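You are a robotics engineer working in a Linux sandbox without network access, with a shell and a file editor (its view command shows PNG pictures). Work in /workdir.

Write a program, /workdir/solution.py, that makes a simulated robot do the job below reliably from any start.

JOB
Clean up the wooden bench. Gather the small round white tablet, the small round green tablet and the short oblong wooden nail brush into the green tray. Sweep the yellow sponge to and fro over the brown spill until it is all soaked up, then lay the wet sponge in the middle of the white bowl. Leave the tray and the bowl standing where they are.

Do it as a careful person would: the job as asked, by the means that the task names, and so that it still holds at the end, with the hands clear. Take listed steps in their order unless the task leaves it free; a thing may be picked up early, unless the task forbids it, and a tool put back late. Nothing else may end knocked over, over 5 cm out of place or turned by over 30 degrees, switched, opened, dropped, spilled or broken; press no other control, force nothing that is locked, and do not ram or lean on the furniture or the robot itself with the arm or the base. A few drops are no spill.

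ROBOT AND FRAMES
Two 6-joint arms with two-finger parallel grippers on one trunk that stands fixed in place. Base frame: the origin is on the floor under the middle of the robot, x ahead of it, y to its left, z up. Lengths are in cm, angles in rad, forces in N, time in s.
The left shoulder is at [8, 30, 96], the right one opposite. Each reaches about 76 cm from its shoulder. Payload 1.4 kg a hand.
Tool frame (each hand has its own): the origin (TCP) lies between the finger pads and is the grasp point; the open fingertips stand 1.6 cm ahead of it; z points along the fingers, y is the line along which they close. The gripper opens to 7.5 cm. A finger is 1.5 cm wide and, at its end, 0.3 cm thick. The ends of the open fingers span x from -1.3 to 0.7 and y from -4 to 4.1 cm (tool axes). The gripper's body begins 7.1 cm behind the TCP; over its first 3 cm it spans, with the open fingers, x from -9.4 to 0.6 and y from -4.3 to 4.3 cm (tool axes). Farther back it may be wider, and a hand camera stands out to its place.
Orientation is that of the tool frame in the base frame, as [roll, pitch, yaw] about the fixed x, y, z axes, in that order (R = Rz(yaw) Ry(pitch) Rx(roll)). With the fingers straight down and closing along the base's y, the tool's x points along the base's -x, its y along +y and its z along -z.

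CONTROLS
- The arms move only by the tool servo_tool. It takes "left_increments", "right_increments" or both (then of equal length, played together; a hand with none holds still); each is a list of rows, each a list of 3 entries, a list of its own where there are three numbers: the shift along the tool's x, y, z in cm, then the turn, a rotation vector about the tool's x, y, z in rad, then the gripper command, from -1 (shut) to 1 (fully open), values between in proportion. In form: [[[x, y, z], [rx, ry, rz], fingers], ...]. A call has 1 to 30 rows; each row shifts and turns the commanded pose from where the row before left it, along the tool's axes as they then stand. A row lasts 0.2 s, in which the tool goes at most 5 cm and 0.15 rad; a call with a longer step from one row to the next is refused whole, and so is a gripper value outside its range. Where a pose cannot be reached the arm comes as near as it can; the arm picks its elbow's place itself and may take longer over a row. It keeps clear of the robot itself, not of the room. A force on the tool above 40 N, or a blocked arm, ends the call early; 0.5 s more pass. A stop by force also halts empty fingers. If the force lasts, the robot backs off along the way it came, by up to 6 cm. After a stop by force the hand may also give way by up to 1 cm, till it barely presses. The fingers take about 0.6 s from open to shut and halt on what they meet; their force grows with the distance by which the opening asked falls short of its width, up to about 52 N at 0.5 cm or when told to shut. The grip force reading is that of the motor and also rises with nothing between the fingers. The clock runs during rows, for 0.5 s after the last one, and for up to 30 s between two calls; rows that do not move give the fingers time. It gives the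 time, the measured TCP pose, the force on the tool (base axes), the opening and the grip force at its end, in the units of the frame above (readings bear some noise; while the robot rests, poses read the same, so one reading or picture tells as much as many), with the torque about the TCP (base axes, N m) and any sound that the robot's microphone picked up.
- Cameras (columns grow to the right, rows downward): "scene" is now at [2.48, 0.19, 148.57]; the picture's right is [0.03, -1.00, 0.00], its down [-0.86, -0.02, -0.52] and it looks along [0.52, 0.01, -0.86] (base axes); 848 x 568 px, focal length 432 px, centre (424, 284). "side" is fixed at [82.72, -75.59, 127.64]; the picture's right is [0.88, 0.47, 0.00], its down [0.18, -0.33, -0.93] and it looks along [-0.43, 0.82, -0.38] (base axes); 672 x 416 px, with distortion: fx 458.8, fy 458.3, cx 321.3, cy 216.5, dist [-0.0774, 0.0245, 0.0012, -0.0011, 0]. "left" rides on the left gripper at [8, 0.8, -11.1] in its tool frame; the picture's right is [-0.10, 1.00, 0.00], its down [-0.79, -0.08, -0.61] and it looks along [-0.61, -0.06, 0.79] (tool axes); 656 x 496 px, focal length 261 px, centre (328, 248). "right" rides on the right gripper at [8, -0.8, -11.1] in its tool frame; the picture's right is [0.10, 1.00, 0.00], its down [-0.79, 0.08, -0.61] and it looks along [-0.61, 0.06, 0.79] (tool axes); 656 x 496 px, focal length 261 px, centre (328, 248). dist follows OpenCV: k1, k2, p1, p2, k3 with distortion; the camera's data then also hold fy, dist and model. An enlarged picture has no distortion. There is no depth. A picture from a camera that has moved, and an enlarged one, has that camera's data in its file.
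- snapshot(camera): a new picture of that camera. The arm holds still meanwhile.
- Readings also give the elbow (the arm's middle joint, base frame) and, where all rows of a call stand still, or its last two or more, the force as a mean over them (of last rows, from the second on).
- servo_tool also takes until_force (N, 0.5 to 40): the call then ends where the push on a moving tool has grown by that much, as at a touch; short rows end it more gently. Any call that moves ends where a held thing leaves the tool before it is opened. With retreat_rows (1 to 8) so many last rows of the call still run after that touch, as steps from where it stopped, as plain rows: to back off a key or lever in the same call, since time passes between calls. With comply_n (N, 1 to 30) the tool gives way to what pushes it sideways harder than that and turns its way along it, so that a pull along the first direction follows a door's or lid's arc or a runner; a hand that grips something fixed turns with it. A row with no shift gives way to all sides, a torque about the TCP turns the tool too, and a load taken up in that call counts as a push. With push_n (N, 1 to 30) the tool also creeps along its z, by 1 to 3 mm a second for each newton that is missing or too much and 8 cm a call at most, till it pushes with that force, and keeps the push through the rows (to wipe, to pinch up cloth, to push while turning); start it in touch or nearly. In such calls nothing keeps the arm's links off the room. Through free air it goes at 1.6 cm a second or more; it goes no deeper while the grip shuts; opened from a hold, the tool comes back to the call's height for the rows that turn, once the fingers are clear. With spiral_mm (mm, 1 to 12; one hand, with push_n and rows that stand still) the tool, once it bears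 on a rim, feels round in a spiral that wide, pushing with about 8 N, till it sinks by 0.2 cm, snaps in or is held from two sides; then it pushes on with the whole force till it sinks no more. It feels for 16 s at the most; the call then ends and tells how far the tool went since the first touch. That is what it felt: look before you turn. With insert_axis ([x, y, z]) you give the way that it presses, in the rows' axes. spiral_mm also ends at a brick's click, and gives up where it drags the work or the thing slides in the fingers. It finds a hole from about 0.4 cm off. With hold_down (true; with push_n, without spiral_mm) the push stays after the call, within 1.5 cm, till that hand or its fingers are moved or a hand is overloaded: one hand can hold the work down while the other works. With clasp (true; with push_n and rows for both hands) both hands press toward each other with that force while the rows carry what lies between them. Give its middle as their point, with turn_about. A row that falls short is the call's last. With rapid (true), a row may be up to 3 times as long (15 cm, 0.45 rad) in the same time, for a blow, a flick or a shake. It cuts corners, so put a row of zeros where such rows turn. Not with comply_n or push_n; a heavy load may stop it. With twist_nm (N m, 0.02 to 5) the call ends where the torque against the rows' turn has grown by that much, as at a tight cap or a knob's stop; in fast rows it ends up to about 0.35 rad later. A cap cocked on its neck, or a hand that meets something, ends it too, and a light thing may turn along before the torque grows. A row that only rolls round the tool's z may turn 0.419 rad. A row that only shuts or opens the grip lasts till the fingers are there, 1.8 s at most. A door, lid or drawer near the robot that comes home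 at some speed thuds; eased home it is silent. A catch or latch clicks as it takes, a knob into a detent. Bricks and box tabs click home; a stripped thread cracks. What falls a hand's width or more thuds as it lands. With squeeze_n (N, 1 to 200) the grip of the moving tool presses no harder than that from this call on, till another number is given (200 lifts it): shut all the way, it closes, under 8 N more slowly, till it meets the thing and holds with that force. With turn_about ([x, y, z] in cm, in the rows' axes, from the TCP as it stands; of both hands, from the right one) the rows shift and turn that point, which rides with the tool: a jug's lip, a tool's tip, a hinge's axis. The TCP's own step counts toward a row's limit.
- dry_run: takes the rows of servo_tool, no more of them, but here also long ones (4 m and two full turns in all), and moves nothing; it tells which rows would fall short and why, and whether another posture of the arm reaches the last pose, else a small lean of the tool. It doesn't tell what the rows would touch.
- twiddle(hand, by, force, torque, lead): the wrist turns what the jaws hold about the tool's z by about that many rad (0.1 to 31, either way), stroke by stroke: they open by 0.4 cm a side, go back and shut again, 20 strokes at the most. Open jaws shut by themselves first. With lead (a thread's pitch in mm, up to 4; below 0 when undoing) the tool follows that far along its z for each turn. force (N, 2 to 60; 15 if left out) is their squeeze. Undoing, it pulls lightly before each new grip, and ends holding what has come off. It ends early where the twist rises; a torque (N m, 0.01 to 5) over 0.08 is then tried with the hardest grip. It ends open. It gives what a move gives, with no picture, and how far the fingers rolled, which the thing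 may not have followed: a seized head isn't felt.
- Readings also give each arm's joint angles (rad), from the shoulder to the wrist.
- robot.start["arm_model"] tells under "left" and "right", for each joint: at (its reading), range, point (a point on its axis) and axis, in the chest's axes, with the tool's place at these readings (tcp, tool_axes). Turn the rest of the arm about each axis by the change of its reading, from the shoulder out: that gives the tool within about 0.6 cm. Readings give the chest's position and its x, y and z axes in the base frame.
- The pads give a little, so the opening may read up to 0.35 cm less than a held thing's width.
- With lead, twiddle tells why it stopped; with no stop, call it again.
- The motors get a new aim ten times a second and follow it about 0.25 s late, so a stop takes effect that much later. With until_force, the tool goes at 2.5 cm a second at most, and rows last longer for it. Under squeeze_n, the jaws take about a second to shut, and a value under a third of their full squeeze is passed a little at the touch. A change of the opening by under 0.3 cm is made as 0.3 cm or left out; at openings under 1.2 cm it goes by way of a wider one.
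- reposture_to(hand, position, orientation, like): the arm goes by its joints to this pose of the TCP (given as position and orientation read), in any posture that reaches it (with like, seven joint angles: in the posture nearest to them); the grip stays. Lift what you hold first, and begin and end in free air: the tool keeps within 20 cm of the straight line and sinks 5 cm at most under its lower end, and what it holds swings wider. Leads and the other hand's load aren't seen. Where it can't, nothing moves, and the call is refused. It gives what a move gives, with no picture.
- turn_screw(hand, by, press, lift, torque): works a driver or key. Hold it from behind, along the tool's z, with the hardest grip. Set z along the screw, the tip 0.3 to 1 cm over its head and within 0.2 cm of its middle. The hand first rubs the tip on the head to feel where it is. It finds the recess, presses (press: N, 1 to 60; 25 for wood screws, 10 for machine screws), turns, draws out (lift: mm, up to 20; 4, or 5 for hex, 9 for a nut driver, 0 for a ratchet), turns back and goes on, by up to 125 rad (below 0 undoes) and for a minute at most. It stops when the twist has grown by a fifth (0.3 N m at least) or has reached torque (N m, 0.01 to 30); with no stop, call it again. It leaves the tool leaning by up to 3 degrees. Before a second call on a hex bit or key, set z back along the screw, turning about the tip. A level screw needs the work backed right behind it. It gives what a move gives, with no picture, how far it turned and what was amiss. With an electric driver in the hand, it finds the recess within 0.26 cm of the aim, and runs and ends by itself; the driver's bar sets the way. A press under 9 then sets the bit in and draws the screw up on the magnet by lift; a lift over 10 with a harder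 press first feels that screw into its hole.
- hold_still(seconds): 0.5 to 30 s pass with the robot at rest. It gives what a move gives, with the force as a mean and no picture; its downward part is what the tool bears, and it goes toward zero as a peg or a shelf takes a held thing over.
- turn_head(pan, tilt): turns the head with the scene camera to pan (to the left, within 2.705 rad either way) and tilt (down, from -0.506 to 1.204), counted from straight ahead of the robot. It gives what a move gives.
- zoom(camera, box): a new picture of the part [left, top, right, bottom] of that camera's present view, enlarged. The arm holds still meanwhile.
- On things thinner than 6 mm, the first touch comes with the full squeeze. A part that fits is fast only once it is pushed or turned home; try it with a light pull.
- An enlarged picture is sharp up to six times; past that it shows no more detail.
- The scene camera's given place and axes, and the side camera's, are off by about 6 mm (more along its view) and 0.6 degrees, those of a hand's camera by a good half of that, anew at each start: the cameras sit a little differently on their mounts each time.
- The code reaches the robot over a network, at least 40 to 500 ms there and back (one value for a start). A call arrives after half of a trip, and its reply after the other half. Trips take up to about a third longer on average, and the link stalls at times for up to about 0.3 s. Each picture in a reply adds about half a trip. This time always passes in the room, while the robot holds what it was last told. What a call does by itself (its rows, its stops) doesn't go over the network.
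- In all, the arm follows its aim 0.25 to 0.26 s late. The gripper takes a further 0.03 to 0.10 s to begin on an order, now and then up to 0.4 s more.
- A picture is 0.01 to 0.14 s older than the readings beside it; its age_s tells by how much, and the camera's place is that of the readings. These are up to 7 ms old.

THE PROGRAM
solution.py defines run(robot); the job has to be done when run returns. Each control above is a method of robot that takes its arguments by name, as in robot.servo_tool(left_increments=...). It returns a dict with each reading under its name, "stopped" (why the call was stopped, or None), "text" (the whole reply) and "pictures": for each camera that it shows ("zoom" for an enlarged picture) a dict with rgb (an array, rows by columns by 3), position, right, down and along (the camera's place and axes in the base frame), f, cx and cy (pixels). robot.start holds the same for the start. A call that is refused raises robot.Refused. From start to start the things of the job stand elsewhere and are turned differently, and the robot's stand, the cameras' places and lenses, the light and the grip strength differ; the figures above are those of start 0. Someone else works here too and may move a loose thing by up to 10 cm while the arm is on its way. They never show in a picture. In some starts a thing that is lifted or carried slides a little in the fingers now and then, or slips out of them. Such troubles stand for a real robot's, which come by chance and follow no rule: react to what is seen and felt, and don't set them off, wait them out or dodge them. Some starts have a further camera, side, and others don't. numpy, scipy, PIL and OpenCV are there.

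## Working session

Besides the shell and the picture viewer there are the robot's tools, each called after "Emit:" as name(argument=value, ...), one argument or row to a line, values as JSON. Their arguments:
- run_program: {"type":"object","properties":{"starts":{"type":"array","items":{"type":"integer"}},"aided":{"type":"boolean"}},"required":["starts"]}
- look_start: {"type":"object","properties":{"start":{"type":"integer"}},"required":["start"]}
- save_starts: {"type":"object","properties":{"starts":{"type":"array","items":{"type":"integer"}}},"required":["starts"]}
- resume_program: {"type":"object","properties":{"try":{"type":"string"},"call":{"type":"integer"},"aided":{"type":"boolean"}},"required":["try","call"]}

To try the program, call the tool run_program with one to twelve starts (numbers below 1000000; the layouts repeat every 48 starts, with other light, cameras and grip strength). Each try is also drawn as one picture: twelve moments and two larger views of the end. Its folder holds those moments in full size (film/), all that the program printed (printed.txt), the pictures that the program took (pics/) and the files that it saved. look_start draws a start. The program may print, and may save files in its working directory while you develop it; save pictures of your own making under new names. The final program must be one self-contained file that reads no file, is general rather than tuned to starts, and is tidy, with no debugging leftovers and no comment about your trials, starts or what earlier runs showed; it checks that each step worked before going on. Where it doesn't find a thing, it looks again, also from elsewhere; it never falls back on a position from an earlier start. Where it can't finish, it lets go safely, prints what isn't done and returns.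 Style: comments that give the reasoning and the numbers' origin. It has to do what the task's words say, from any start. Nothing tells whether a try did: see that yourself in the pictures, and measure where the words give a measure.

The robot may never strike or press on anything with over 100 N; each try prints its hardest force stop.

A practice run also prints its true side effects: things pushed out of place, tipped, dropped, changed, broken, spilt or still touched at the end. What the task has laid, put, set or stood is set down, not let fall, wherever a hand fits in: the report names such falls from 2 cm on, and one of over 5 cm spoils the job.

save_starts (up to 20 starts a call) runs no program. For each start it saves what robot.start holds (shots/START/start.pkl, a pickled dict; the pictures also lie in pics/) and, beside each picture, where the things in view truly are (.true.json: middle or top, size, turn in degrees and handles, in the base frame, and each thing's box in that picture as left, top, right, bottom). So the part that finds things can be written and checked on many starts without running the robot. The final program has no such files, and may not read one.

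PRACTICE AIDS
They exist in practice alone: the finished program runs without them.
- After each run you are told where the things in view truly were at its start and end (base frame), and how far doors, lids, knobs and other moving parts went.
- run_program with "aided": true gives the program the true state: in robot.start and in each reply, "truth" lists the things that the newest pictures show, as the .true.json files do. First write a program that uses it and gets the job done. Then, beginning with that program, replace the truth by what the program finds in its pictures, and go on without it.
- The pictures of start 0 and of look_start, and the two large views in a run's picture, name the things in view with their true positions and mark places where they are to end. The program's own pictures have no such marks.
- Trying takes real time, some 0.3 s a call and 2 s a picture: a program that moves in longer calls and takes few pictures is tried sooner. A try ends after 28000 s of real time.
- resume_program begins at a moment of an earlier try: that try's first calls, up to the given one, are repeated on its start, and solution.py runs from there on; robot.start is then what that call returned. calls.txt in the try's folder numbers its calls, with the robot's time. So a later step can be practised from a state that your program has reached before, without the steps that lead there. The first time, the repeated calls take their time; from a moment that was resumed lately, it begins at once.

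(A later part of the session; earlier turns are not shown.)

Emit:
run_program(
  starts=[109,108,106,112,113,115],
  aided=true,
)

```text
start 109: the program ran to its end; ended at 491 s after 273 calls; force stops 0; side effects: none; picture: runs/018_start109/film.png
truly, at the start (base frame, cm): descaling tablet middle [49.9, -3.5, 86.6], turned -6.0 degrees; peg tray top [52.7, 25.6, 86.4], turned -91.0 degrees; toilet tablet middle [67.9, 12.0, 86.6], turned 156.0 degrees; nail brush middle [46.7, 3.2, 87.7], turned 14.0 degrees; cleaning sponge middle [57.0, -25.0, 87.7]; manicure bowl top [61.4, -38.3, 86.4], turned 94.0 degrees; peg tray middle [52.7, 25.6, 89.0], turned -91.0 degrees; manicure bowl middle [61.4, -38.3, 88.3], turned 94.0 degrees; right bench top drawer middle [58.8, -23.0, 73.6], slid to 0.0 (shut 0.0, open 34.3); right bench second drawer middle [58.7, -23.0, 59.3], slid to 0.0 (shut 0.0, open 34.3); curd soap bar middle [79.5, -37.0, 87.3], turned -86.0 degrees; face cloth middle [78.3, -14.2, 86.3], its own corners [[67.6, -4.5, 86.5], [68.4, -24.2, 86.3], [88.3, -23.5, 86.3], [87.5, -3.8, 86.4]], 100% lying open
truly, at the end (base frame, cm): descaling tablet middle [52.3, 30.7, 87.0], turned 29.0 degrees; peg tray top [52.8, 25.4, 86.4], turned -91.0 degrees; toilet tablet middle [52.9, 18.9, 87.0], turned 161.0 degrees; nail brush middle [49.2, 24.4, 88.1], turned -164.0 degrees; cleaning sponge middle [61.5, -38.5, 88.8]; manicure bowl top [61.4, -38.3, 86.4], turned 94.0 degrees; peg tray middle [52.8, 25.4, 89.0], turned -91.0 degrees
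truly, parts that move: right bench top drawer slides from 0 (shut) to 343 (open) mm: 0 at the start, 0 to 0 on the way, 0 at the end; right bench second drawer slides from 0 (shut) to 343 (open) mm: 0 at the start, 0 to 0 on the way, 0 at the end; battery tester switch turns from -7 (shut) to 7 (open) degrees: -7 at the start, -7 to -7 on the way, -7 at the end; brush washer button button slides from 0 (shut) to 3 (open) mm: -0 at the start, -0 to -0 on the way, -0 at the end; wax warmer dial turns from 0 (shut) to 180 (open) degrees: 0 at the start, 0 to 0 on the way, 0 at the end; bench cupboard right door turns from 0 (shut) to 100 (open) degrees: 0 at the start, 0 to 0 on the way, 0 at the end; hair dryer slide switch slides from 0 (shut) to 24 (open) mm: 0 at the start, 0 to 0 on the way, 0 at the end
turns 2 into tray 0
trouble the left arm stopped short (stopped in row 5 (left hand): the held thing left the tool; the commanded pose is now the measured one)
trouble the left arm stopped short (out of reach)
trouble the left arm stopped short (stopped in row 6 (left hand): the held thing left the tool; the commanded pose is now the measured one)

start 108: the program ran to its end; ended at 446 s after 232 calls; force stops 0; side effects: none; picture: runs/018_start108/film.png
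truly, at the start (base frame, cm): descaling tablet middle [37.1, 2.8, 86.6], turned 88.0 degrees; peg tray top [46.1, 32.6, 86.4], turned 162.0 degrees; toilet tablet middle [59.4, 13.1, 86.6], turned -120.0 degrees; nail brush middle [50.9, 5.6, 87.7], turned 71.0 degrees; cleaning sponge middle [52.0, -20.0, 87.7]; manicure bowl top [44.1, -34.0, 86.4], turned 167.0 degrees; peg tray middle [46.1, 32.6, 89.0], turned 162.0 degrees; manicure bowl middle [44.1, -34.0, 88.3], turned 167.0 degrees; wax spatula middle [70.0, 23.5, 86.1], turned -94.0 degrees; rinsing beaker middle [71.0, 38.0, 91.0], turned -90.0 degrees; blush brush middle [73.9, 15.6, 87.4], turned -85.0 degrees; wax pot middle [79.2, 34.4, 89.8], turned -110.0 degrees; measuring jug middle [69.6, 52.3, 92.0], turned -80.0 degrees; right bench top drawer middle [53.8, -18.0, 73.6], slid to 0.0 (shut 0.0, open 34.3); powder brush middle [74.0, 7.4, 87.4], turned -85.0 degrees; battery middle [75.0, 56.9, 88.5], turned -90.0 degrees
truly, at the end (base frame, cm): descaling tablet middle [40.5, 33.9, 87.0], turned 128.0 degrees; peg tray top [46.1, 32.6, 86.4], turned 162.0 degrees; toilet tablet middle [51.6, 30.2, 87.0], turned -101.0 degrees; nail brush middle [46.1, 31.5, 88.1], turned -120.0 degrees; cleaning sponge middle [44.1, -33.9, 88.8]; manicure bowl top [44.1, -34.0, 86.4], turned 167.0 degrees; manicure bowl middle [44.1, -34.0, 88.3], turned 167.0 degrees; peg tray middle [46.1, 32.6, 89.0], turned 162.0 degrees
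truly, parts that move: right bench top drawer slides from 0 (shut) to 343 (open) mm: 0 at the start, 0 to 0 on the way, 0 at the end; right bench second drawer slides from 0 (shut) to 343 (open) mm: 0 at the start, 0 to 0 on the way, 0 at the end; brush washer button button slides from 0 (shut) to 3 (open) mm: -0 at the start, -0 to -0 on the way, -0 at the end; bench cupboard right door turns from 0 (shut) to 100 (open) degrees: 0 at the start, 0 to 0 on the way, 0 at the end; wax warmer dial turns from 0 (shut) to 180 (open) degrees: 0 at the start, 0 to 0 on the way, 0 at the end
turns 2 into tray 0
Starting over, as the nail brush is not where it was.

start 106: the program ran to its end; ended at 282 s after 179 calls; force stops 0; side effects: none; picture: runs/018_start106/film.png
truly, at the start (base frame, cm): descaling tablet middle [42.9, -0.7, 86.6], turned -121.0 degrees; peg tray top [51.0, 36.7, 86.4], turned -109.0 degrees; toilet tablet middle [58.6, 4.9, 86.6], turned -170.0 degrees; nail brush middle [40.6, 9.1, 87.7], turned 86.0 degrees; cleaning sponge middle [57.0, -20.0, 87.7]; manicure bowl top [50.3, -34.0, 86.4], turned 15.0 degrees; manicure bowl middle [50.3, -34.0, 88.3], turned 15.0 degrees; peg tray middle [51.0, 36.7, 89.0], turned -109.0 degrees; right bench top drawer middle [58.8, -18.0, 73.6], slid to 0.0 (shut 0.0, open 34.3); right bench second drawer middle [58.7, -18.0, 59.3], slid to 0.0 (shut 0.0, open 34.3); bench cupboard right door middle [41.9, 27.1, 45.8], turned to 0.0 degrees (shut 0.0, open 100.0); wax spatula middle [75.0, 23.5, 86.1], turned -94.0 degrees
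truly, at the end (base frame, cm): descaling tablet middle [48.7, 29.9, 87.0], turned -80.0 degrees; peg tray top [51.0, 36.7, 86.4], turned -109.0 degrees; toilet tablet middle [53.8, 41.8, 87.0], turned -129.0 degrees; nail brush middle [50.6, 35.5, 88.1], turned -179.0 degrees; cleaning sponge middle [50.6, -34.0, 89.1]; manicure bowl top [50.3, -34.0, 86.4], turned 15.0 degrees; peg tray middle [51.0, 36.7, 89.0], turned -109.0 degrees; manicure bowl middle [50.3, -34.0, 88.3], turned 15.0 degrees
truly, parts that move: right bench top drawer slides from 0 (shut) to 343 (open) mm: 0 at the start, 0 to 0 on the way, 0 at the end; right bench second drawer slides from 0 (shut) to 343 (open) mm: 0 at the start, 0 to 0 on the way, 0 at the end; bench cupboard right door turns from 0 (shut) to 100 (open) degrees: 0 at the start, 0 to 0 on the way, 0 at the end; brush washer button button slides from 0 (shut) to 3 (open) mm: -0 at the start, -0 to -0 on the way, -0 at the end; hair dryer slide switch slides from 0 (shut) to 24 (open) mm: 0 at the start, 0 to 0 on the way, 0 at the end
turns 1 into tray 0

start 112: the program ran to its end; ended at 295 s after 189 calls; force stops 0; side effects: none; picture: runs/018_start112/film.png
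truly, at the start (base frame, cm): descaling tablet middle [49.2, 5.6, 86.6], turned 80.0 degrees; toilet tablet middle [54.9, 10.0, 86.6], turned 67.0 degrees; nail brush middle [46.5, 12.8, 87.7], turned 15.0 degrees; cleaning sponge middle [57.0, -15.0, 87.7]; manicure bowl top [48.9, -30.9, 86.4], turned -77.0 degrees; peg tray middle [56.1, 36.9, 89.0], turned -92.0 degrees; manicure bowl middle [48.9, -30.9, 88.3], turned -77.0 degrees; wax spatula middle [75.0, 28.5, 86.1], turned -94.0 degrees; right bench top drawer middle [58.8, -13.0, 73.6], slid to 0.0 (shut 0.0, open 34.3); rinsing beaker middle [76.0, 43.0, 91.0], turned -90.0 degrees; blush brush middle [78.9, 20.6, 87.4], turned -85.0 degrees; powder brush middle [79.0, 12.4, 87.4], turned -85.0 degrees; bench cupboard right door middle [41.9, 32.1, 45.8], turned to 0.0 degrees (shut 0.0, open 100.0); wax pot middle [84.2, 39.4, 89.8], turned -110.0 degrees; right bench second drawer middle [58.7, -13.0, 59.3], slid to 0.0 (shut 0.0, open 34.3); measuring jug middle [74.6, 57.3, 92.0], turned -80.0 degrees
truly, at the end (base frame, cm): descaling tablet middle [54.1, 31.4, 87.0], turned 95.0 degrees; peg tray top [56.1, 36.8, 86.4], turned -92.0 degrees; toilet tablet middle [54.9, 43.5, 87.0], turned 92.0 degrees; nail brush middle [53.3, 37.8, 88.1], turned 17.0 degrees; cleaning sponge middle [49.0, -31.2, 88.9]; manicure bowl top [48.9, -30.9, 86.4], turned -77.0 degrees; manicure bowl middle [48.9, -30.9, 88.3], turned -77.0 degrees; peg tray middle [56.1, 36.8, 89.0], turned -92.0 degrees
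truly, parts that move: right bench top drawer slides from 0 (shut) to 343 (open) mm: 0 at the start, 0 to 0 on the way, 0 at the end; bench cupboard right door turns from 0 (shut) to 100 (open) degrees: 0 at the start, 0 to 0 on the way, 0 at the end; right bench second drawer slides from 0 (shut) to 343 (open) mm: 0 at the start, 0 to 0 on the way, 0 at the end; wax warmer dial turns from 0 (shut) to 180 (open) degrees: 0 at the start, 0 to 0 on the way, 0 at the end; hair dryer slide switch slides from 0 (shut) to 24 (open) mm: 0 at the start, 0 to 0 on the way, 0 at the end
turns 1 into tray 0
Starting over, as the nail brush is not where it was.

start 113: the program ran to its end; ended at 279 s after 173 calls; force stops 0; side effects: none; picture: runs/018_start113/film.png
truly, at the start (base frame, cm): descaling tablet middle [45.0, 5.4, 86.6], turned -33.0 degrees; peg tray top [50.4, 33.6, 86.4], turned -77.0 degrees; toilet tablet middle [66.1, 5.8, 86.6], turned 165.0 degrees; nail brush middle [47.8, 12.7, 87.7], turned 8.0 degrees; cleaning sponge middle [57.0, -20.0, 87.7]; manicure bowl top [53.5, -35.7, 86.4], turned 126.0 degrees; manicure bowl middle [53.5, -35.7, 88.3], turned 126.0 degrees; peg tray middle [50.4, 33.6, 89.0], turned -77.0 degrees; right bench top drawer middle [58.8, -18.0, 73.6], slid to 0.0 (shut 0.0, open 34.3); right bench second drawer middle [58.7, -18.0, 59.3], slid to 0.0 (shut 0.0, open 34.3); curd soap bar middle [79.5, -32.0, 87.3], turned -86.0 degrees; face cloth middle [78.3, -9.2, 86.3], its own corners [[67.6, 0.5, 86.5], [68.4, -19.2, 86.3], [88.3, -18.5, 86.3], [87.5, 1.2, 86.4]], 100% lying open; bench cupboard right door middle [41.9, 27.1, 45.8], turned to 0.0 degrees (shut 0.0, open 100.0); wax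 spatula middle [75.0, 23.5, 86.1], turned -94.0 degrees
truly, at the end (base frame, cm): descaling tablet middle [49.4, 40.3, 87.0], turned 14.0 degrees; peg tray top [50.5, 33.8, 86.4], turned -77.0 degrees; toilet tablet middle [51.8, 28.5, 87.0], turned -176.0 degrees; nail brush middle [55.7, 30.3, 88.8], turned 0.0 degrees; cleaning sponge middle [53.5, -35.8, 88.8]; manicure bowl top [53.5, -35.7, 86.4], turned 126.0 degrees; peg tray middle [50.5, 33.8, 89.0], turned -77.0 degrees; manicure bowl middle [53.5, -35.7, 88.3], turned 126.0 degrees
truly, parts that move: right bench top drawer slides from 0 (shut) to 343 (open) mm: 0 at the start, 0 to 0 on the way, 0 at the end; right bench second drawer slides from 0 (shut) to 343 (open) mm: 0 at the start, 0 to 0 on the way, 0 at the end; bench cupboard right door turns from 0 (shut) to 100 (open) degrees: 0 at the start, 0 to 0 on the way, 0 at the end; battery tester switch turns from -7 (shut) to 7 (open) degrees: -7 at the start, -7 to -7 on the way, -7 at the end; bench cupboard left door turns from 0 (shut) to 100 (open) degrees: 0 at the start, 0 to 0 on the way, 0 at the end; brush washer button button slides from 0 (shut) to 3 (open) mm: -0 at the start, -0 to -0 on the way, -0 at the end; wax warmer dial turns from 0 (shut) to 180 (open) degrees: 0 at the start, 0 to 0 on the way, 0 at the end
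turns 1 into tray 0

start 115: the program ran to its end; ended at 449 s after 231 calls; force stops 0; side effects: none; picture: runs/018_start115/film.png
truly, at the start (base frame, cm): descaling tablet middle [45.2, 11.4, 86.6], turned -145.0 degrees; peg tray top [51.7, 35.2, 86.4], turned 119.0 degrees; toilet tablet middle [53.4, 9.8, 86.6], turned -79.0 degrees; nail brush middle [49.4, 1.8, 87.7], turned -3.0 degrees; cleaning sponge middle [57.0, -20.0, 87.7]; manicure bowl top [49.1, -35.2, 86.4], turned -157.0 degrees; manicure bowl middle [49.1, -35.2, 88.3], turned -157.0 degrees; peg tray middle [51.7, 35.2, 89.0], turned 119.0 degrees; right bench top drawer middle [58.8, -18.0, 73.6], slid to 0.0 (shut 0.0, open 34.3); right bench second drawer middle [58.7, -18.0, 59.3], slid to 0.0 (shut 0.0, open 34.3); bench cupboard right door middle [41.9, 27.1, 45.8], turned to 0.0 degrees (shut 0.0, open 100.0); wax spatula middle [75.0, 23.5, 86.1], turned -94.0 degrees
truly, at the end (base frame, cm): descaling tablet middle [47.5, 39.4, 87.0], turned -30.0 degrees; peg tray top [51.7, 35.2, 86.4], turned 119.0 degrees; toilet tablet middle [54.2, 29.8, 87.0], turned -54.0 degrees; nail brush middle [49.2, 31.6, 88.1], turned -119.0 degrees; cleaning sponge middle [49.1, -35.2, 88.8]; manicure bowl top [49.1, -35.2, 86.4], turned -157.0 degrees; peg tray middle [51.7, 35.2, 89.0], turned 119.0 degrees; manicure bowl middle [49.1, -35.2, 88.3], turned -157.0 degrees
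truly, parts that move: right bench top drawer slides from 0 (shut) to 343 (open) mm: 0 at the start, 0 to 0 on the way, 0 at the end; right bench second drawer slides from 0 (shut) to 343 (open) mm: 0 at the start, 0 to 0 on the way, 0 at the end; bench cupboard right door turns from 0 (shut) to 100 (open) degrees: 0 at the start, 0 to 0 on the way, 0 at the end; wax warmer dial turns from 0 (shut) to 180 (open) degrees: 0 at the start, 0 to 0 on the way, 0 at the end
turns 2 into tray 0
trouble the nail brush is not where it was
```

```bash
cd /workdir && cat dev/build.sh && dev/build.sh && wc -l solution.py src/*.py && cat src/a_head.py src/b_vision.py
```

```text
#!/bin/bash
cd /workdir
cat src/a_head.py src/b_vision.py src/c_arm.py src/d_plan.py src/e_job.py > solution.py
if [ "$1" != final ]; then cat dev/trace.py >> solution.py; fi
python -m py_compile solution.py && wc -l solution.py
1330 solution.py
  1330 solution.py
   127 src/a_head.py
   304 src/b_vision.py
   274 src/c_arm.py
   159 src/d_plan.py
   416 src/e_job.py
  2610 total
"""Clean up the bench: tablets and nail brush into the tray, wipe the spill, sponge into the bowl.

The head camera finds the things to about a centimetre. The arms' readings are
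off by millimetres and several degrees, so each grasp is aimed with the hand's
own camera, close up and relative to the fingertips. Heights are settled by
touch. Lengths are in cm, in the base frame unless said otherwise.
"""
from contextlib import suppress
from dataclasses import dataclass, replace

import cv2
import numpy as np
from scipy import ndimage
from scipy.spatial.transform import Rotation

BENCH_Z = 86.0                  # height of the bench top
FULL_OPENING = 7.5
PINCH = np.array([0.0, 0.0, 1.0])   # tool frame: between the pads, 0.6 short of the fingertips
UP = np.array([0.0, 0.0, 1.0])

WHITE, GREEN, BRUSH = "white tablet", "green tablet", "nail brush"
SPONGE, SPILL, TRAY, BOWL = "sponge", "spill", "tray", "bowl"
LITTER = (WHITE, GREEN, BRUSH)
THINGS = (TRAY, BOWL, *LITTER, SPONGE)
OVERTURNED = "overturned brush"     # only a second look of the brush: on its side or back after a fall


class Trouble(Exception):
    """A step did not work out; the caller clears the hand, looks again and retries."""


def turn_z(degrees):
    """Rotation matrices about the vertical."""
    return Rotation.from_rotvec(np.multiply.outer(np.radians(degrees), UP)).as_matrix()


def grid(*axes):
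    """All combinations of the given values, one per row."""
    return np.stack(np.meshgrid(*axes, indexing="ij"), -1).reshape(-1, len(axes))


def apart(a, b):
    """Distance between places, seen from above."""
    return np.linalg.norm((a - b)[..., :2], axis=-1)


def ramp(x, zero, one):
    """0 at `zero`, 1 at `one`, linear between and clipped beyond."""
    return np.clip((x - zero) / (one - zero), 0.0, 1.0)


# ---------------------------------------------------------------- the things

RING = turn_z(np.arange(5, 360, 10))[:, :2, 0]      # directions all round, anticlockwise


@dataclass(frozen=True)
class Shape:
    """A body whose plan is a rounded rectangle."""
    size: tuple         # length, width, height
    corner: float       # corner radius in plan
    layers: tuple       # (height, inset) up the part that has the thing's colour

    @property
    def round(self):
        return self.size[0] == self.size[1]

    @property
    def hull(self):
        core = np.sign(RING) * (np.array(self.size[:2]) / 2 - self.corner)
        return np.vstack([np.c_[core + RING * (self.corner - inset), np.full(len(RING), height)]
                          for height, inset in self.layers])


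# The things' measures. White blooms by half a millimetre in the pictures, the brush's wooden
# back starts above its bristles, and of the bowl only the rim is white from outside.
SHAPES = {
    TRAY: Shape((26.0, 20.0, 6.0), 1.5, ((0.0, 0.8), (0.7, 0.2), (6.0, 0.1))),
    BOWL: Shape((14.0, 14.0, 4.6), 7.0, ((4.0, 0.1), (4.6, 0.0))),
    WHITE: Shape((3.0, 3.0, 1.2), 1.5, ((0.0, 0.05), (0.1, -0.05), (1.1, -0.05), (1.2, 0.05))),
    GREEN: Shape((3.0, 3.0, 1.2), 1.5, ((0.0, 0.1), (0.1, 0.0), (1.1, 0.0), (1.2, 0.1))),
    BRUSH: Shape((9.5, 3.6, 3.4), 1.1, ((1.5, 0.3), (1.9, 0.0), (2.9, 0.0), (3.4, 0.4))),
    OVERTURNED: Shape((9.3, 3.3, 3.4), 1.1, ((0.0, 0.3), (0.4, 0.0), (2.6, 0.0), (3.4, 0.4))),
    SPONGE: Shape((9.5, 6.0, 3.4), 0.6, ((0.0, 0.4), (0.4, 0.0), (3.0, 0.0), (3.4, 0.4))),
}
# How high a thing lies in each container; the sponge's corners rest on the bowl's slope.
FLOOR = {TRAY: 0.4, BOWL: 1.1}


@dataclass(frozen=True)
class Thing:
    kind: str
    foot: np.ndarray    # middle of its underside
    yaw: float = 0.0    # of its long side, degrees
    match: float = 1.0  # how well its outline agreed with the picture, 0 to 1
    bristles: tuple = ()    # of an overturned brush: the level direction toward which they show

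    @property
    def shape(self):
        return SHAPES[self.kind]

    def hull(self):
        return self.foot + self.shape.hull @ turn_z(self.yaw).T

    def local(self, points):
        return (points - self.foot) @ turn_z(self.yaw)

    def beyond(self, points):
        """How far points lie outside the thing's plan (negative inside)."""
        size, corner = self.shape.size, self.shape.corner
        q = np.abs(self.local(points)[..., :2]) - (np.array(size[:2]) / 2 - corner)
        return np.linalg.norm(np.maximum(q, 0), axis=-1) + np.minimum(q.max(-1), 0) - corner

    def distance(self, points):
        """From points to the thing; of the tray only the walls count."""
        aside = self.beyond(points)
        if self.kind == TRAY:
            aside = np.abs(aside + FLOOR[TRAY] / 2) - FLOOR[TRAY] / 2      # walls as thick as the floor
        above = points[..., 2] - self.foot[2] - self.shape.size[2]
        return (np.hypot(np.maximum(aside, 0), np.maximum(above, 0))
                + np.minimum(np.maximum(aside, above), 0))

    def covers(self, other):
        """Whether the other thing's middle lies within this one's rim."""
        return bool(self.beyond(other.foot) < -0.5)


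# -------------------------------------------------------------------- seeing

# Tints are (log R/G, log G/B) less the bench's own in the same picture, which
# takes out both shading and the camera's colour cast. Each entry gives the tint and
# the distance to the nearest other tint that is likely to lie next to it.
TINTS = {
    WHITE: ((-0.18, -0.27), 0.32),
    BOWL: ((-0.19, -0.30), 0.34),
    GREEN: ((-0.42, -0.03), 0.36),
    TRAY: ((-0.70, 0.17), 0.55),
    SPONGE: ((-0.04, 0.50), 0.50),
}
WOOD = np.array([0.21, 0.30])               # the bench's usual tint
BENCH_TOP = np.array([[38.0, -44.0], [85.0, 80.0]])     # a part of it, wherever the robot stands
WORK_AREA = np.array([[26.0, -66.0], [80.0, 66.0]])     # what the hands can reach, and a little more
# The edge strength all round that a sighting needs. Chance outlines score up to 0.6 for a
# small white disc and under 0.4 for the larger shapes; the brush, above all its ragged
# tufts, and the bowl contrast least.
NEEDED = {WHITE: 0.7, GREEN: 0.65, BRUSH: 0.5, OVERTURNED: 0.4, SPONGE: 0.5, TRAY: 0.45, BOWL: 0.42}


def sample(image, pixels):
    """Values at a two-dimensional array of pixels; NaN beyond the picture."""
    pixels = np.clip(pixels, -9, 1e4).astype(np.float32)
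    return cv2.remap(image.astype(np.float32), pixels, None, cv2.INTER_LINEAR, borderValue=np.nan)


class View:
    """A picture together with its camera."""

    def __init__(self, picture, on_hand=False):
        self.place = np.array(picture["position"], float)
        self.axes = np.array([picture[name] for name in ("right", "down", "along")], float)
        self.f, self.centre = picture["f"], np.array([picture["cx"], picture["cy"]]) - 0.5
        self.on_hand = on_hand
        rgb = np.log(cv2.GaussianBlur(np.float32(picture["rgb"]), (0, 0), 0.8) + 4)
        colour = np.dstack([rgb[..., 0] - rgb[..., 1], rgb[..., 1] - rgb[..., 2], rgb.mean(-1)])
        self.red, self.yellow, self.light = np.moveaxis(colour - self.bench_colour(colour), -1, 0)
        self.hidden = np.zeros(self.red.shape, np.uint8)

    def bench_colour(self, colour):
        """The commonest wood-like colour where the bench top should be; there is other wood in the room."""
        pixels = grid(*(np.arange(0, size, 4) for size in colour.shape[1::-1]))
        rays = np.c_[(pixels - self.centre) / self.f, np.ones(len(pixels))] @ self.axes
        spots = self.place + rays * (BENCH_Z - self.place[2]) / np.minimum(rays[:, 2:], -1e-3)
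        colours = colour[pixels[:, 1], pixels[:, 0]]
        on_bench = ((spots[:, :2] > BENCH_TOP[0]) & (spots[:, :2] < BENCH_TOP[1])).all(1) & (colours[:, 2] > 4)
        bench = np.r_[WOOD, np.median(colours[:, 2])]
        for spread in (0.15, 0.1, 0.06, 0.04):      # close in on it from the usual tint
            alike = on_bench & (np.abs(colours[:, :2] - bench[:2]).max(1) < spread)
            if alike.sum() > 100:
                bench = np.median(colours[alike], 0)
        return bench

    def project(self, points):
        seen = (points - self.place) @ self.axes.T
        return self.centre + self.f * seen[..., :2] / np.maximum(seen[..., 2:], 0.01)

    def silhouette(self, hull):
        return cv2.convexHull(np.int32(np.clip(self.project(hull), -5000, 5000)))

    def hide(self, hull):
        """Mark what lies behind a convex body as unseen."""
        corners = self.silhouette(hull)
        cv2.fillConvexPoly(self.hidden, corners, 1)
        cv2.polylines(self.hidden, [corners], True, 1, 5)

    def hide_front(self, container):
        """Mark what lies behind a container's near wall as unseen."""
        rim = container.hull()[-len(RING):]
        for a, b in zip(rim, np.roll(rim, 1, 0)):
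            if np.cross(b - a, self.place - a)[2] > 0:
                self.hide(np.vstack([a, b, [a, b] - container.shape.size[2] * UP]))

    def tinted(self, tint, rival):
        return ramp(np.hypot(self.red - tint[0], self.yellow - tint[1]), 0.75 * rival, 0.25 * rival)

    def tray_pixels(self):
        """The tray's silhouette with all that lies in it: the hull of the largest green patch."""
        patches, _ = cv2.findContours(np.uint8(self.tinted(*TINTS[TRAY]) > 0.7), cv2.RETR_EXTERNAL,
                                      cv2.CHAIN_APPROX_SIMPLE)
        mask = np.zeros_like(self.hidden)
        if patches:
            cv2.fillConvexPoly(mask, cv2.convexHull(max(patches, key=cv2.contourArea)), 1)
        return cv2.erode(mask, np.ones((5, 5), np.uint8))

    def filled(self, likeness):
        """With gaps closed that are as wide as those between the brush's tufts, 0.6 cm."""
        return ndimage.grey_closing(likeness, int(0.6 * self.f / (self.place[2] - BENCH_Z + 5)) | 1)

    def bristly(self):
        """How much each pixel looks like the brush's tufts: grey, but not green, pink or black."""
        grey = ramp(self.yellow, -0.03, -0.1) * ramp(self.red, -0.33, -0.25) * ramp(self.red, 0.08, 0.02)
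        return self.filled(grey * ramp(self.light, -1.3, -0.9) * (1 - self.hidden))

    def likeness(self, kind):
        """How much each pixel looks like that kind of thing, 0 to 1; NaN where hidden."""
        if kind == BRUSH:
            # Wood on wood: a shade warmer than the bench, which shadow also warms a little.
            warmth = self.red + 0.5 * self.yellow + 0.04 * self.light
            like = ramp(warmth, 0.02, 0.075) * ramp(warmth, 0.26, 0.18) * ramp(self.red, -0.02, 0.015)
            like = np.where(self.tray_pixels(), self.tinted((0.02, 0.12), 0.45), like)
        elif kind == OVERTURNED:
            like = self.filled(np.fmax(self.likeness(BRUSH), self.bristly()))
        elif kind == SPILL:
            # Even a drop is redder by 0.2; the damp mark that wiping leaves, by only 0.05.
            like = ramp(self.red, 0.08, 0.18) * ramp(self.yellow, 0.05, 0.15) * ramp(self.light, 0, -0.3)
        else:
            like = self.tinted(*TINTS[kind])
        if kind == WHITE:       # the black fingers and the grey floor have the same tint, but are darker
            like = like * ramp(self.light, -1.0, -0.6)
        if kind == BOWL:        # likewise; and what lies in the bowl belongs to its silhouette
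            like = np.maximum(like * ramp(self.light, -0.6, 0.3), 0.7 * self.tinted(*TINTS[SPONGE]))
        return np.where(self.hidden, np.nan, like)

    def from_above(self, image, area, height, pitch):
        """Resample onto a level grid over an area: the grid's points, and the values there."""
        xs, ys = (np.arange(low, high, pitch) for low, high in area.T)
        points = grid(xs, ys, [height]).reshape(len(xs), len(ys), 3)
        return points, sample(image, self.project(points))

    def outline(self, hull, count=72):
        """Points of a convex body, evenly spaced on its silhouette, and the outward pixel normals."""
        pixels = self.project(hull)
        order = cv2.convexHull(np.float32(pixels), returnPoints=False)[:, 0]
        order = np.r_[order, order[0]]
        along = np.r_[0, np.cumsum(np.linalg.norm(np.diff(pixels[order], axis=0), axis=1))]
        at = np.linspace(0, along[-1], count, endpoint=False)
        points = np.stack([np.interp(at, along, values) for values in hull[order].T], -1)
        tangents = self.project(np.roll(points, -1, 0)) - self.project(np.roll(points, 1, 0))
        return points, tangents[:, ::-1] * [1, -1] / (np.linalg.norm(tangents, axis=1)[:, None] + 1e-9)

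    def align(self, hulls, likeness, slack, bands):
        """Shift and turn rigid bodies until their outlines lie on the edges in a likeness map.

        Each round looks across the outline, within a narrower band (cm), for the
        step from like to unlike, and solves for the pose by weighted least
        squares. Returns shift and turn (six numbers) and the edge strength found.
        """
        middle, pose = np.vstack(hulls).mean(0), np.zeros(6)
        for band in bands:
            turn = Rotation.from_rotvec(pose[3:]).as_matrix()
            moved = [middle + pose[:3] + (hull - middle) @ turn.T for hull in hulls]
            points, normals = map(np.vstack, zip(*map(self.outline, moved)))
            pixels, depth = self.project(points), (points - self.place) @ self.axes[2]
            if depth.min() < 2:
                return pose, 0.0
            reach = max(band * self.f / depth.mean(), 1.5)
            blur = max(reach / 3, 1.5)
            across = np.arange(-reach - 2 * blur, reach + 2 * blur, blur / 4)
            profile = sample(likeness, pixels[:, None] + across[:, None] * normals[:, None])
            # A Gaussian's slope, four samples wide, answers a full step with 1 / (4 sqrt(2 pi)).
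            step = -10 * ndimage.gaussian_filter1d(profile, 4, axis=1, order=1, mode="nearest", truncate=2.5)
            step, across = step[:, np.abs(across) <= reach], across[np.abs(across) <= reach]
            seen = ~np.isnan(step[:, len(across) // 2])
            step = np.nan_to_num(step).clip(0, 1)
            peaks = (step * (1 - 0.3 * (across / reach) ** 2)) ** 8 + 1e-12
            best = across[peaks.argmax(1)]
            peaks *= np.abs(across - best[:, None]) < blur
            miss, strength = peaks @ across / peaks.sum(1), step.max(1) * seen
            # Pixels of outward travel for each cm of shift and each radian of turn.
            aside = ((pixels - self.centre) * normals).sum(1)
            gain = np.c_[self.f * normals, -aside] @ self.axes / depth[:, None]
            gain = np.c_[gain, np.cross(points - middle - pose[:3], gain)]
            change = np.zeros(6)
            for _ in range(4):
                # Neighbours share their errors, so a point counts as good to only two blurs.
                weight = (strength / (2 * blur)) ** 2 / (1 + ((miss - gain @ change) / blur) ** 2)
                change = np.linalg.solve((gain.T * weight) @ gain + np.diag(slack**-2.0),
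                                         (gain.T * weight) @ miss - pose / slack**2)
            pose = pose + change
        return pose, strength.sum() / max(seen.sum(), 0.5 * len(seen))

    def fit(self, guess, likeness=None):
        """The thing as this picture shows it, starting from a guess within a centimetre or two.

        To a hand's camera the bench is tilted and raised as the arm's readings are
        off, and that is the frame to aim in. To the head's, it is where it should be.
        """
        likeness = self.likeness(guess.kind) if likeness is None else likeness
        tilt = 0.06 if self.on_hand else 0.01
        pose, match = self.align([guess.hull()], likeness, np.array([5, 5, 1, tilt, tilt, 0.5]),
                                 (1.2, 1.0, 0.7, 0.5, 0.3, 0.2, 0.15))
        foot = guess.foot + pose[:3]
        if not self.on_hand:
            sight = foot + guess.shape.size[2] / 2 * UP - self.place
            foot = foot - sight * pose[2] / sight[2]
        return replace(guess, foot=foot, yaw=guess.yaw + np.degrees(pose[5]), match=match)

    def find(self, kind, near=None):
        """A thing anywhere or near an earlier sighting, or None; of the brush also how it lies."""
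        thing = next(iter(self.search(kind, near)), None)
        for block in self.search(OVERTURNED, near) if kind == BRUSH else ():
            if (thing is None or apart(thing.foot, block.foot) < 3) and (side := self.bristle_side(block)):
                return replace(block, kind=BRUSH, bristles=side)
        return thing

    def bristle_side(self, block):
        """Toward which side of this outline bristles show on top; () if it is no overturned brush.

        On its side the brush has them along one edge, on its back along both.
        Either way a third or more of it is wood, which sets it apart from other grey things.
        """
        turn = turn_z(block.yaw)
        lines = grid(np.linspace(-3, 3, 13), [-1.45, -1.15, -0.85, 0.85, 1.15, 1.45], [3.1])
        grey = sample(self.bristly(), self.project(block.foot + lines.reshape(13, 6, 3) @ turn.T))
        # An upright brush shows some grey under its near edge, so the outermost lines count less.
        right, left = (np.nan_to_num(grey).mean(0) * [0.8, 1, 1, 1, 1, 0.8]).reshape(2, 3).max(1)
        inside = cv2.fillConvexPoly(np.zeros_like(self.hidden), self.silhouette(block.hull()), 1)
        wood = np.nansum(self.likeness(BRUSH) * inside) / max(inside.sum(), 1)
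        return tuple(turn[:, 1] * (1 if left > right else -1)) if max(left, right) > 0.55 and wood > 0.22 else ()

    def search(self, kind, near, within=14.0):
        """The good matches for a kind of thing, best first.

        Candidates are the places where, seen from above, the thing's plan is
        filled with its colour and a border around the plan is not.
        """
        shape, likeness, pitch = SHAPES[kind], self.likeness(kind), 0.3
        border, floor = 0.3 * shape.size[1], BENCH_Z if near is None else near.foot[2]
        half = np.hypot(*shape.size[:2]) / 2 + border
        area = WORK_AREA if near is None else near.foot[:2] + np.outer([-1, 1], [within + half] * 2)
        height = np.mean([shape.layers[0][0], shape.size[2], shape.size[2]])
        points, plan = self.from_above(likeness, area, floor + height, pitch)
        span = np.arange(-int(half / pitch), int(half / pitch) + 1) * pitch
        layers = np.dstack([np.nan_to_num(plan), ~np.isnan(plan)])

        def mean(region):
            total, seen = np.moveaxis(cv2.filter2D(layers, -1, region / region.sum()), -1, 0)
            return total / np.maximum(seen, 0.4)

        yaws, scores = [0] if shape.round else np.arange(0, 180, 15), []
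        for yaw in yaws:
            beyond = Thing(kind, np.zeros(3), yaw).beyond(grid(span, span, [0])).reshape(len(span), -1)
            scores.append(mean(beyond < 0) - mean((beyond > 0.2) & (beyond < 0.2 + border)))
        score, turned = np.max(scores, 0), np.argmax(scores, 0)
        if near is not None:
            score[apart(points, near.foot) > within] = 0
        peaks = np.argwhere((score > 0.15) & (score == ndimage.maximum_filter(score, 9)))
        guesses = [Thing(kind, points[i, j] - height * UP, yaws[turned[i, j]])
                   for i, j in sorted(peaks, key=lambda peak: -score[tuple(peak)])[:5]]
        guesses += [Thing(kind, near.foot, near.yaw)] if near else []
        fits = [self.fit(guess, likeness) for guess in guesses]
        return sorted((fit for fit in fits if fit.match > NEEDED[kind]), key=lambda fit: -fit.match)

    def puddle(self):
        """The points of the largest patch of liquid, or None; no other brown thing covers 8 cm2."""
        points, wet = self.from_above(self.likeness(SPILL), WORK_AREA, BENCH_Z, 0.2)
        labels, count = ndimage.label(ndimage.binary_opening(wet > 0.5, np.ones((2, 2))))
        largest = max((points[labels == label + 1] for label in range(count)), key=len, default=[])
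        return largest if len(largest) * 0.2**2 > 8 else None

    def drops(self, area):
        """The points of all liquid in an area, down to faint drops 2 mm across."""
        points, wet = self.from_above(self.likeness(SPILL), area, BENCH_Z, 0.1)
        return points[ndimage.binary_opening(wet > 0.15, np.ones((2, 2)))]

    def bare_spots(self, room, lifted):
        """Places, 2 cm apart, with that much bare and dry bench top all round, now that a thing is lifted."""
        bare = cv2.fillConvexPoly(np.float32(self.tinted((0, 0), 0.25)), self.silhouette(lifted.hull()), 1)
        points, bare = self.from_above(self.filled(bare), WORK_AREA, BENCH_Z, 0.5)
        clear = 0.5 * ndimage.distance_transform_edt(np.pad(bare > 0.5, 1))[1:-1, 1:-1]
        return points[::4, ::4][clear[::4, ::4] > room]


class HandCamera:
    """A hand's camera, with the error of its mount read off the fingertips in its own pictures."""

    # A finger's corners in the tool frame, y counted outward from its pad: the end, then the rest.
    END = np.array([(0.65, 0, 1.55), (0.65, 0.25, 1.55), (-0.7, 0, 1.5), (0.65, 0.7, -1.4), (-1.6, 0, 0)])
    FINGER = np.vstack([END, [(0.65, 2.3, -5.4), (0.65, 2.3, -7), (-5, 0, -4.5), (-5, 2, -8)]])
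    BODY = grid([0.65, -9], [-4.3, 4.3], [-6.5, -11]) - PINCH

    def __init__(self, picture, point, axes, opening):
        view = View(picture)
        self.offset, self.turn = (view.place - point) @ axes, view.axes @ axes
        self.error, self.match = np.zeros(3), 0.35      # the clearest fit so far; a poorer one is chance
        self.view(picture, opening, True)

    def view(self, picture, opening, empty):
        """The view with the hand masked out; an empty hand also refines the calibration."""
        view = View(picture, on_hand=True)
        axes = view.axes.T @ self.turn
        point = view.place - axes @ self.offset

        def both(corners):
            return [point + ((corners + [0, opening / 2, 0]) * [1, side, 1] - PINCH) @ axes.T
                    for side in (-1, 1)]

        if empty:
            around = cv2.GaussianBlur(ndimage.maximum_filter(view.light, 17), (0, 0), 5)
            darkness, slack = -2 * np.exp(view.light - around), np.array([1.0] * 3 + [1e-3] * 3)
            # The tips are thin, so the fit is begun from several places within the mount's error.
            for start in grid([-0.4, 0, 0.4], [-0.6, 0, 0.6]) @ view.axes[:2]:
                pose, match = view.align([end + start for end in both(self.END)], darkness, slack,
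                                         (0.5, 0.5, 0.4, 0.3, 0.2, 0.15))
                if match > self.match:
                    self.match, self.error = match, (start + pose[:3]) @ axes
        view.place = view.place - axes @ self.error
        for hull in both(self.FINGER) + [point + self.BODY @ axes.T]:
            view.hide(hull)
        return view
```

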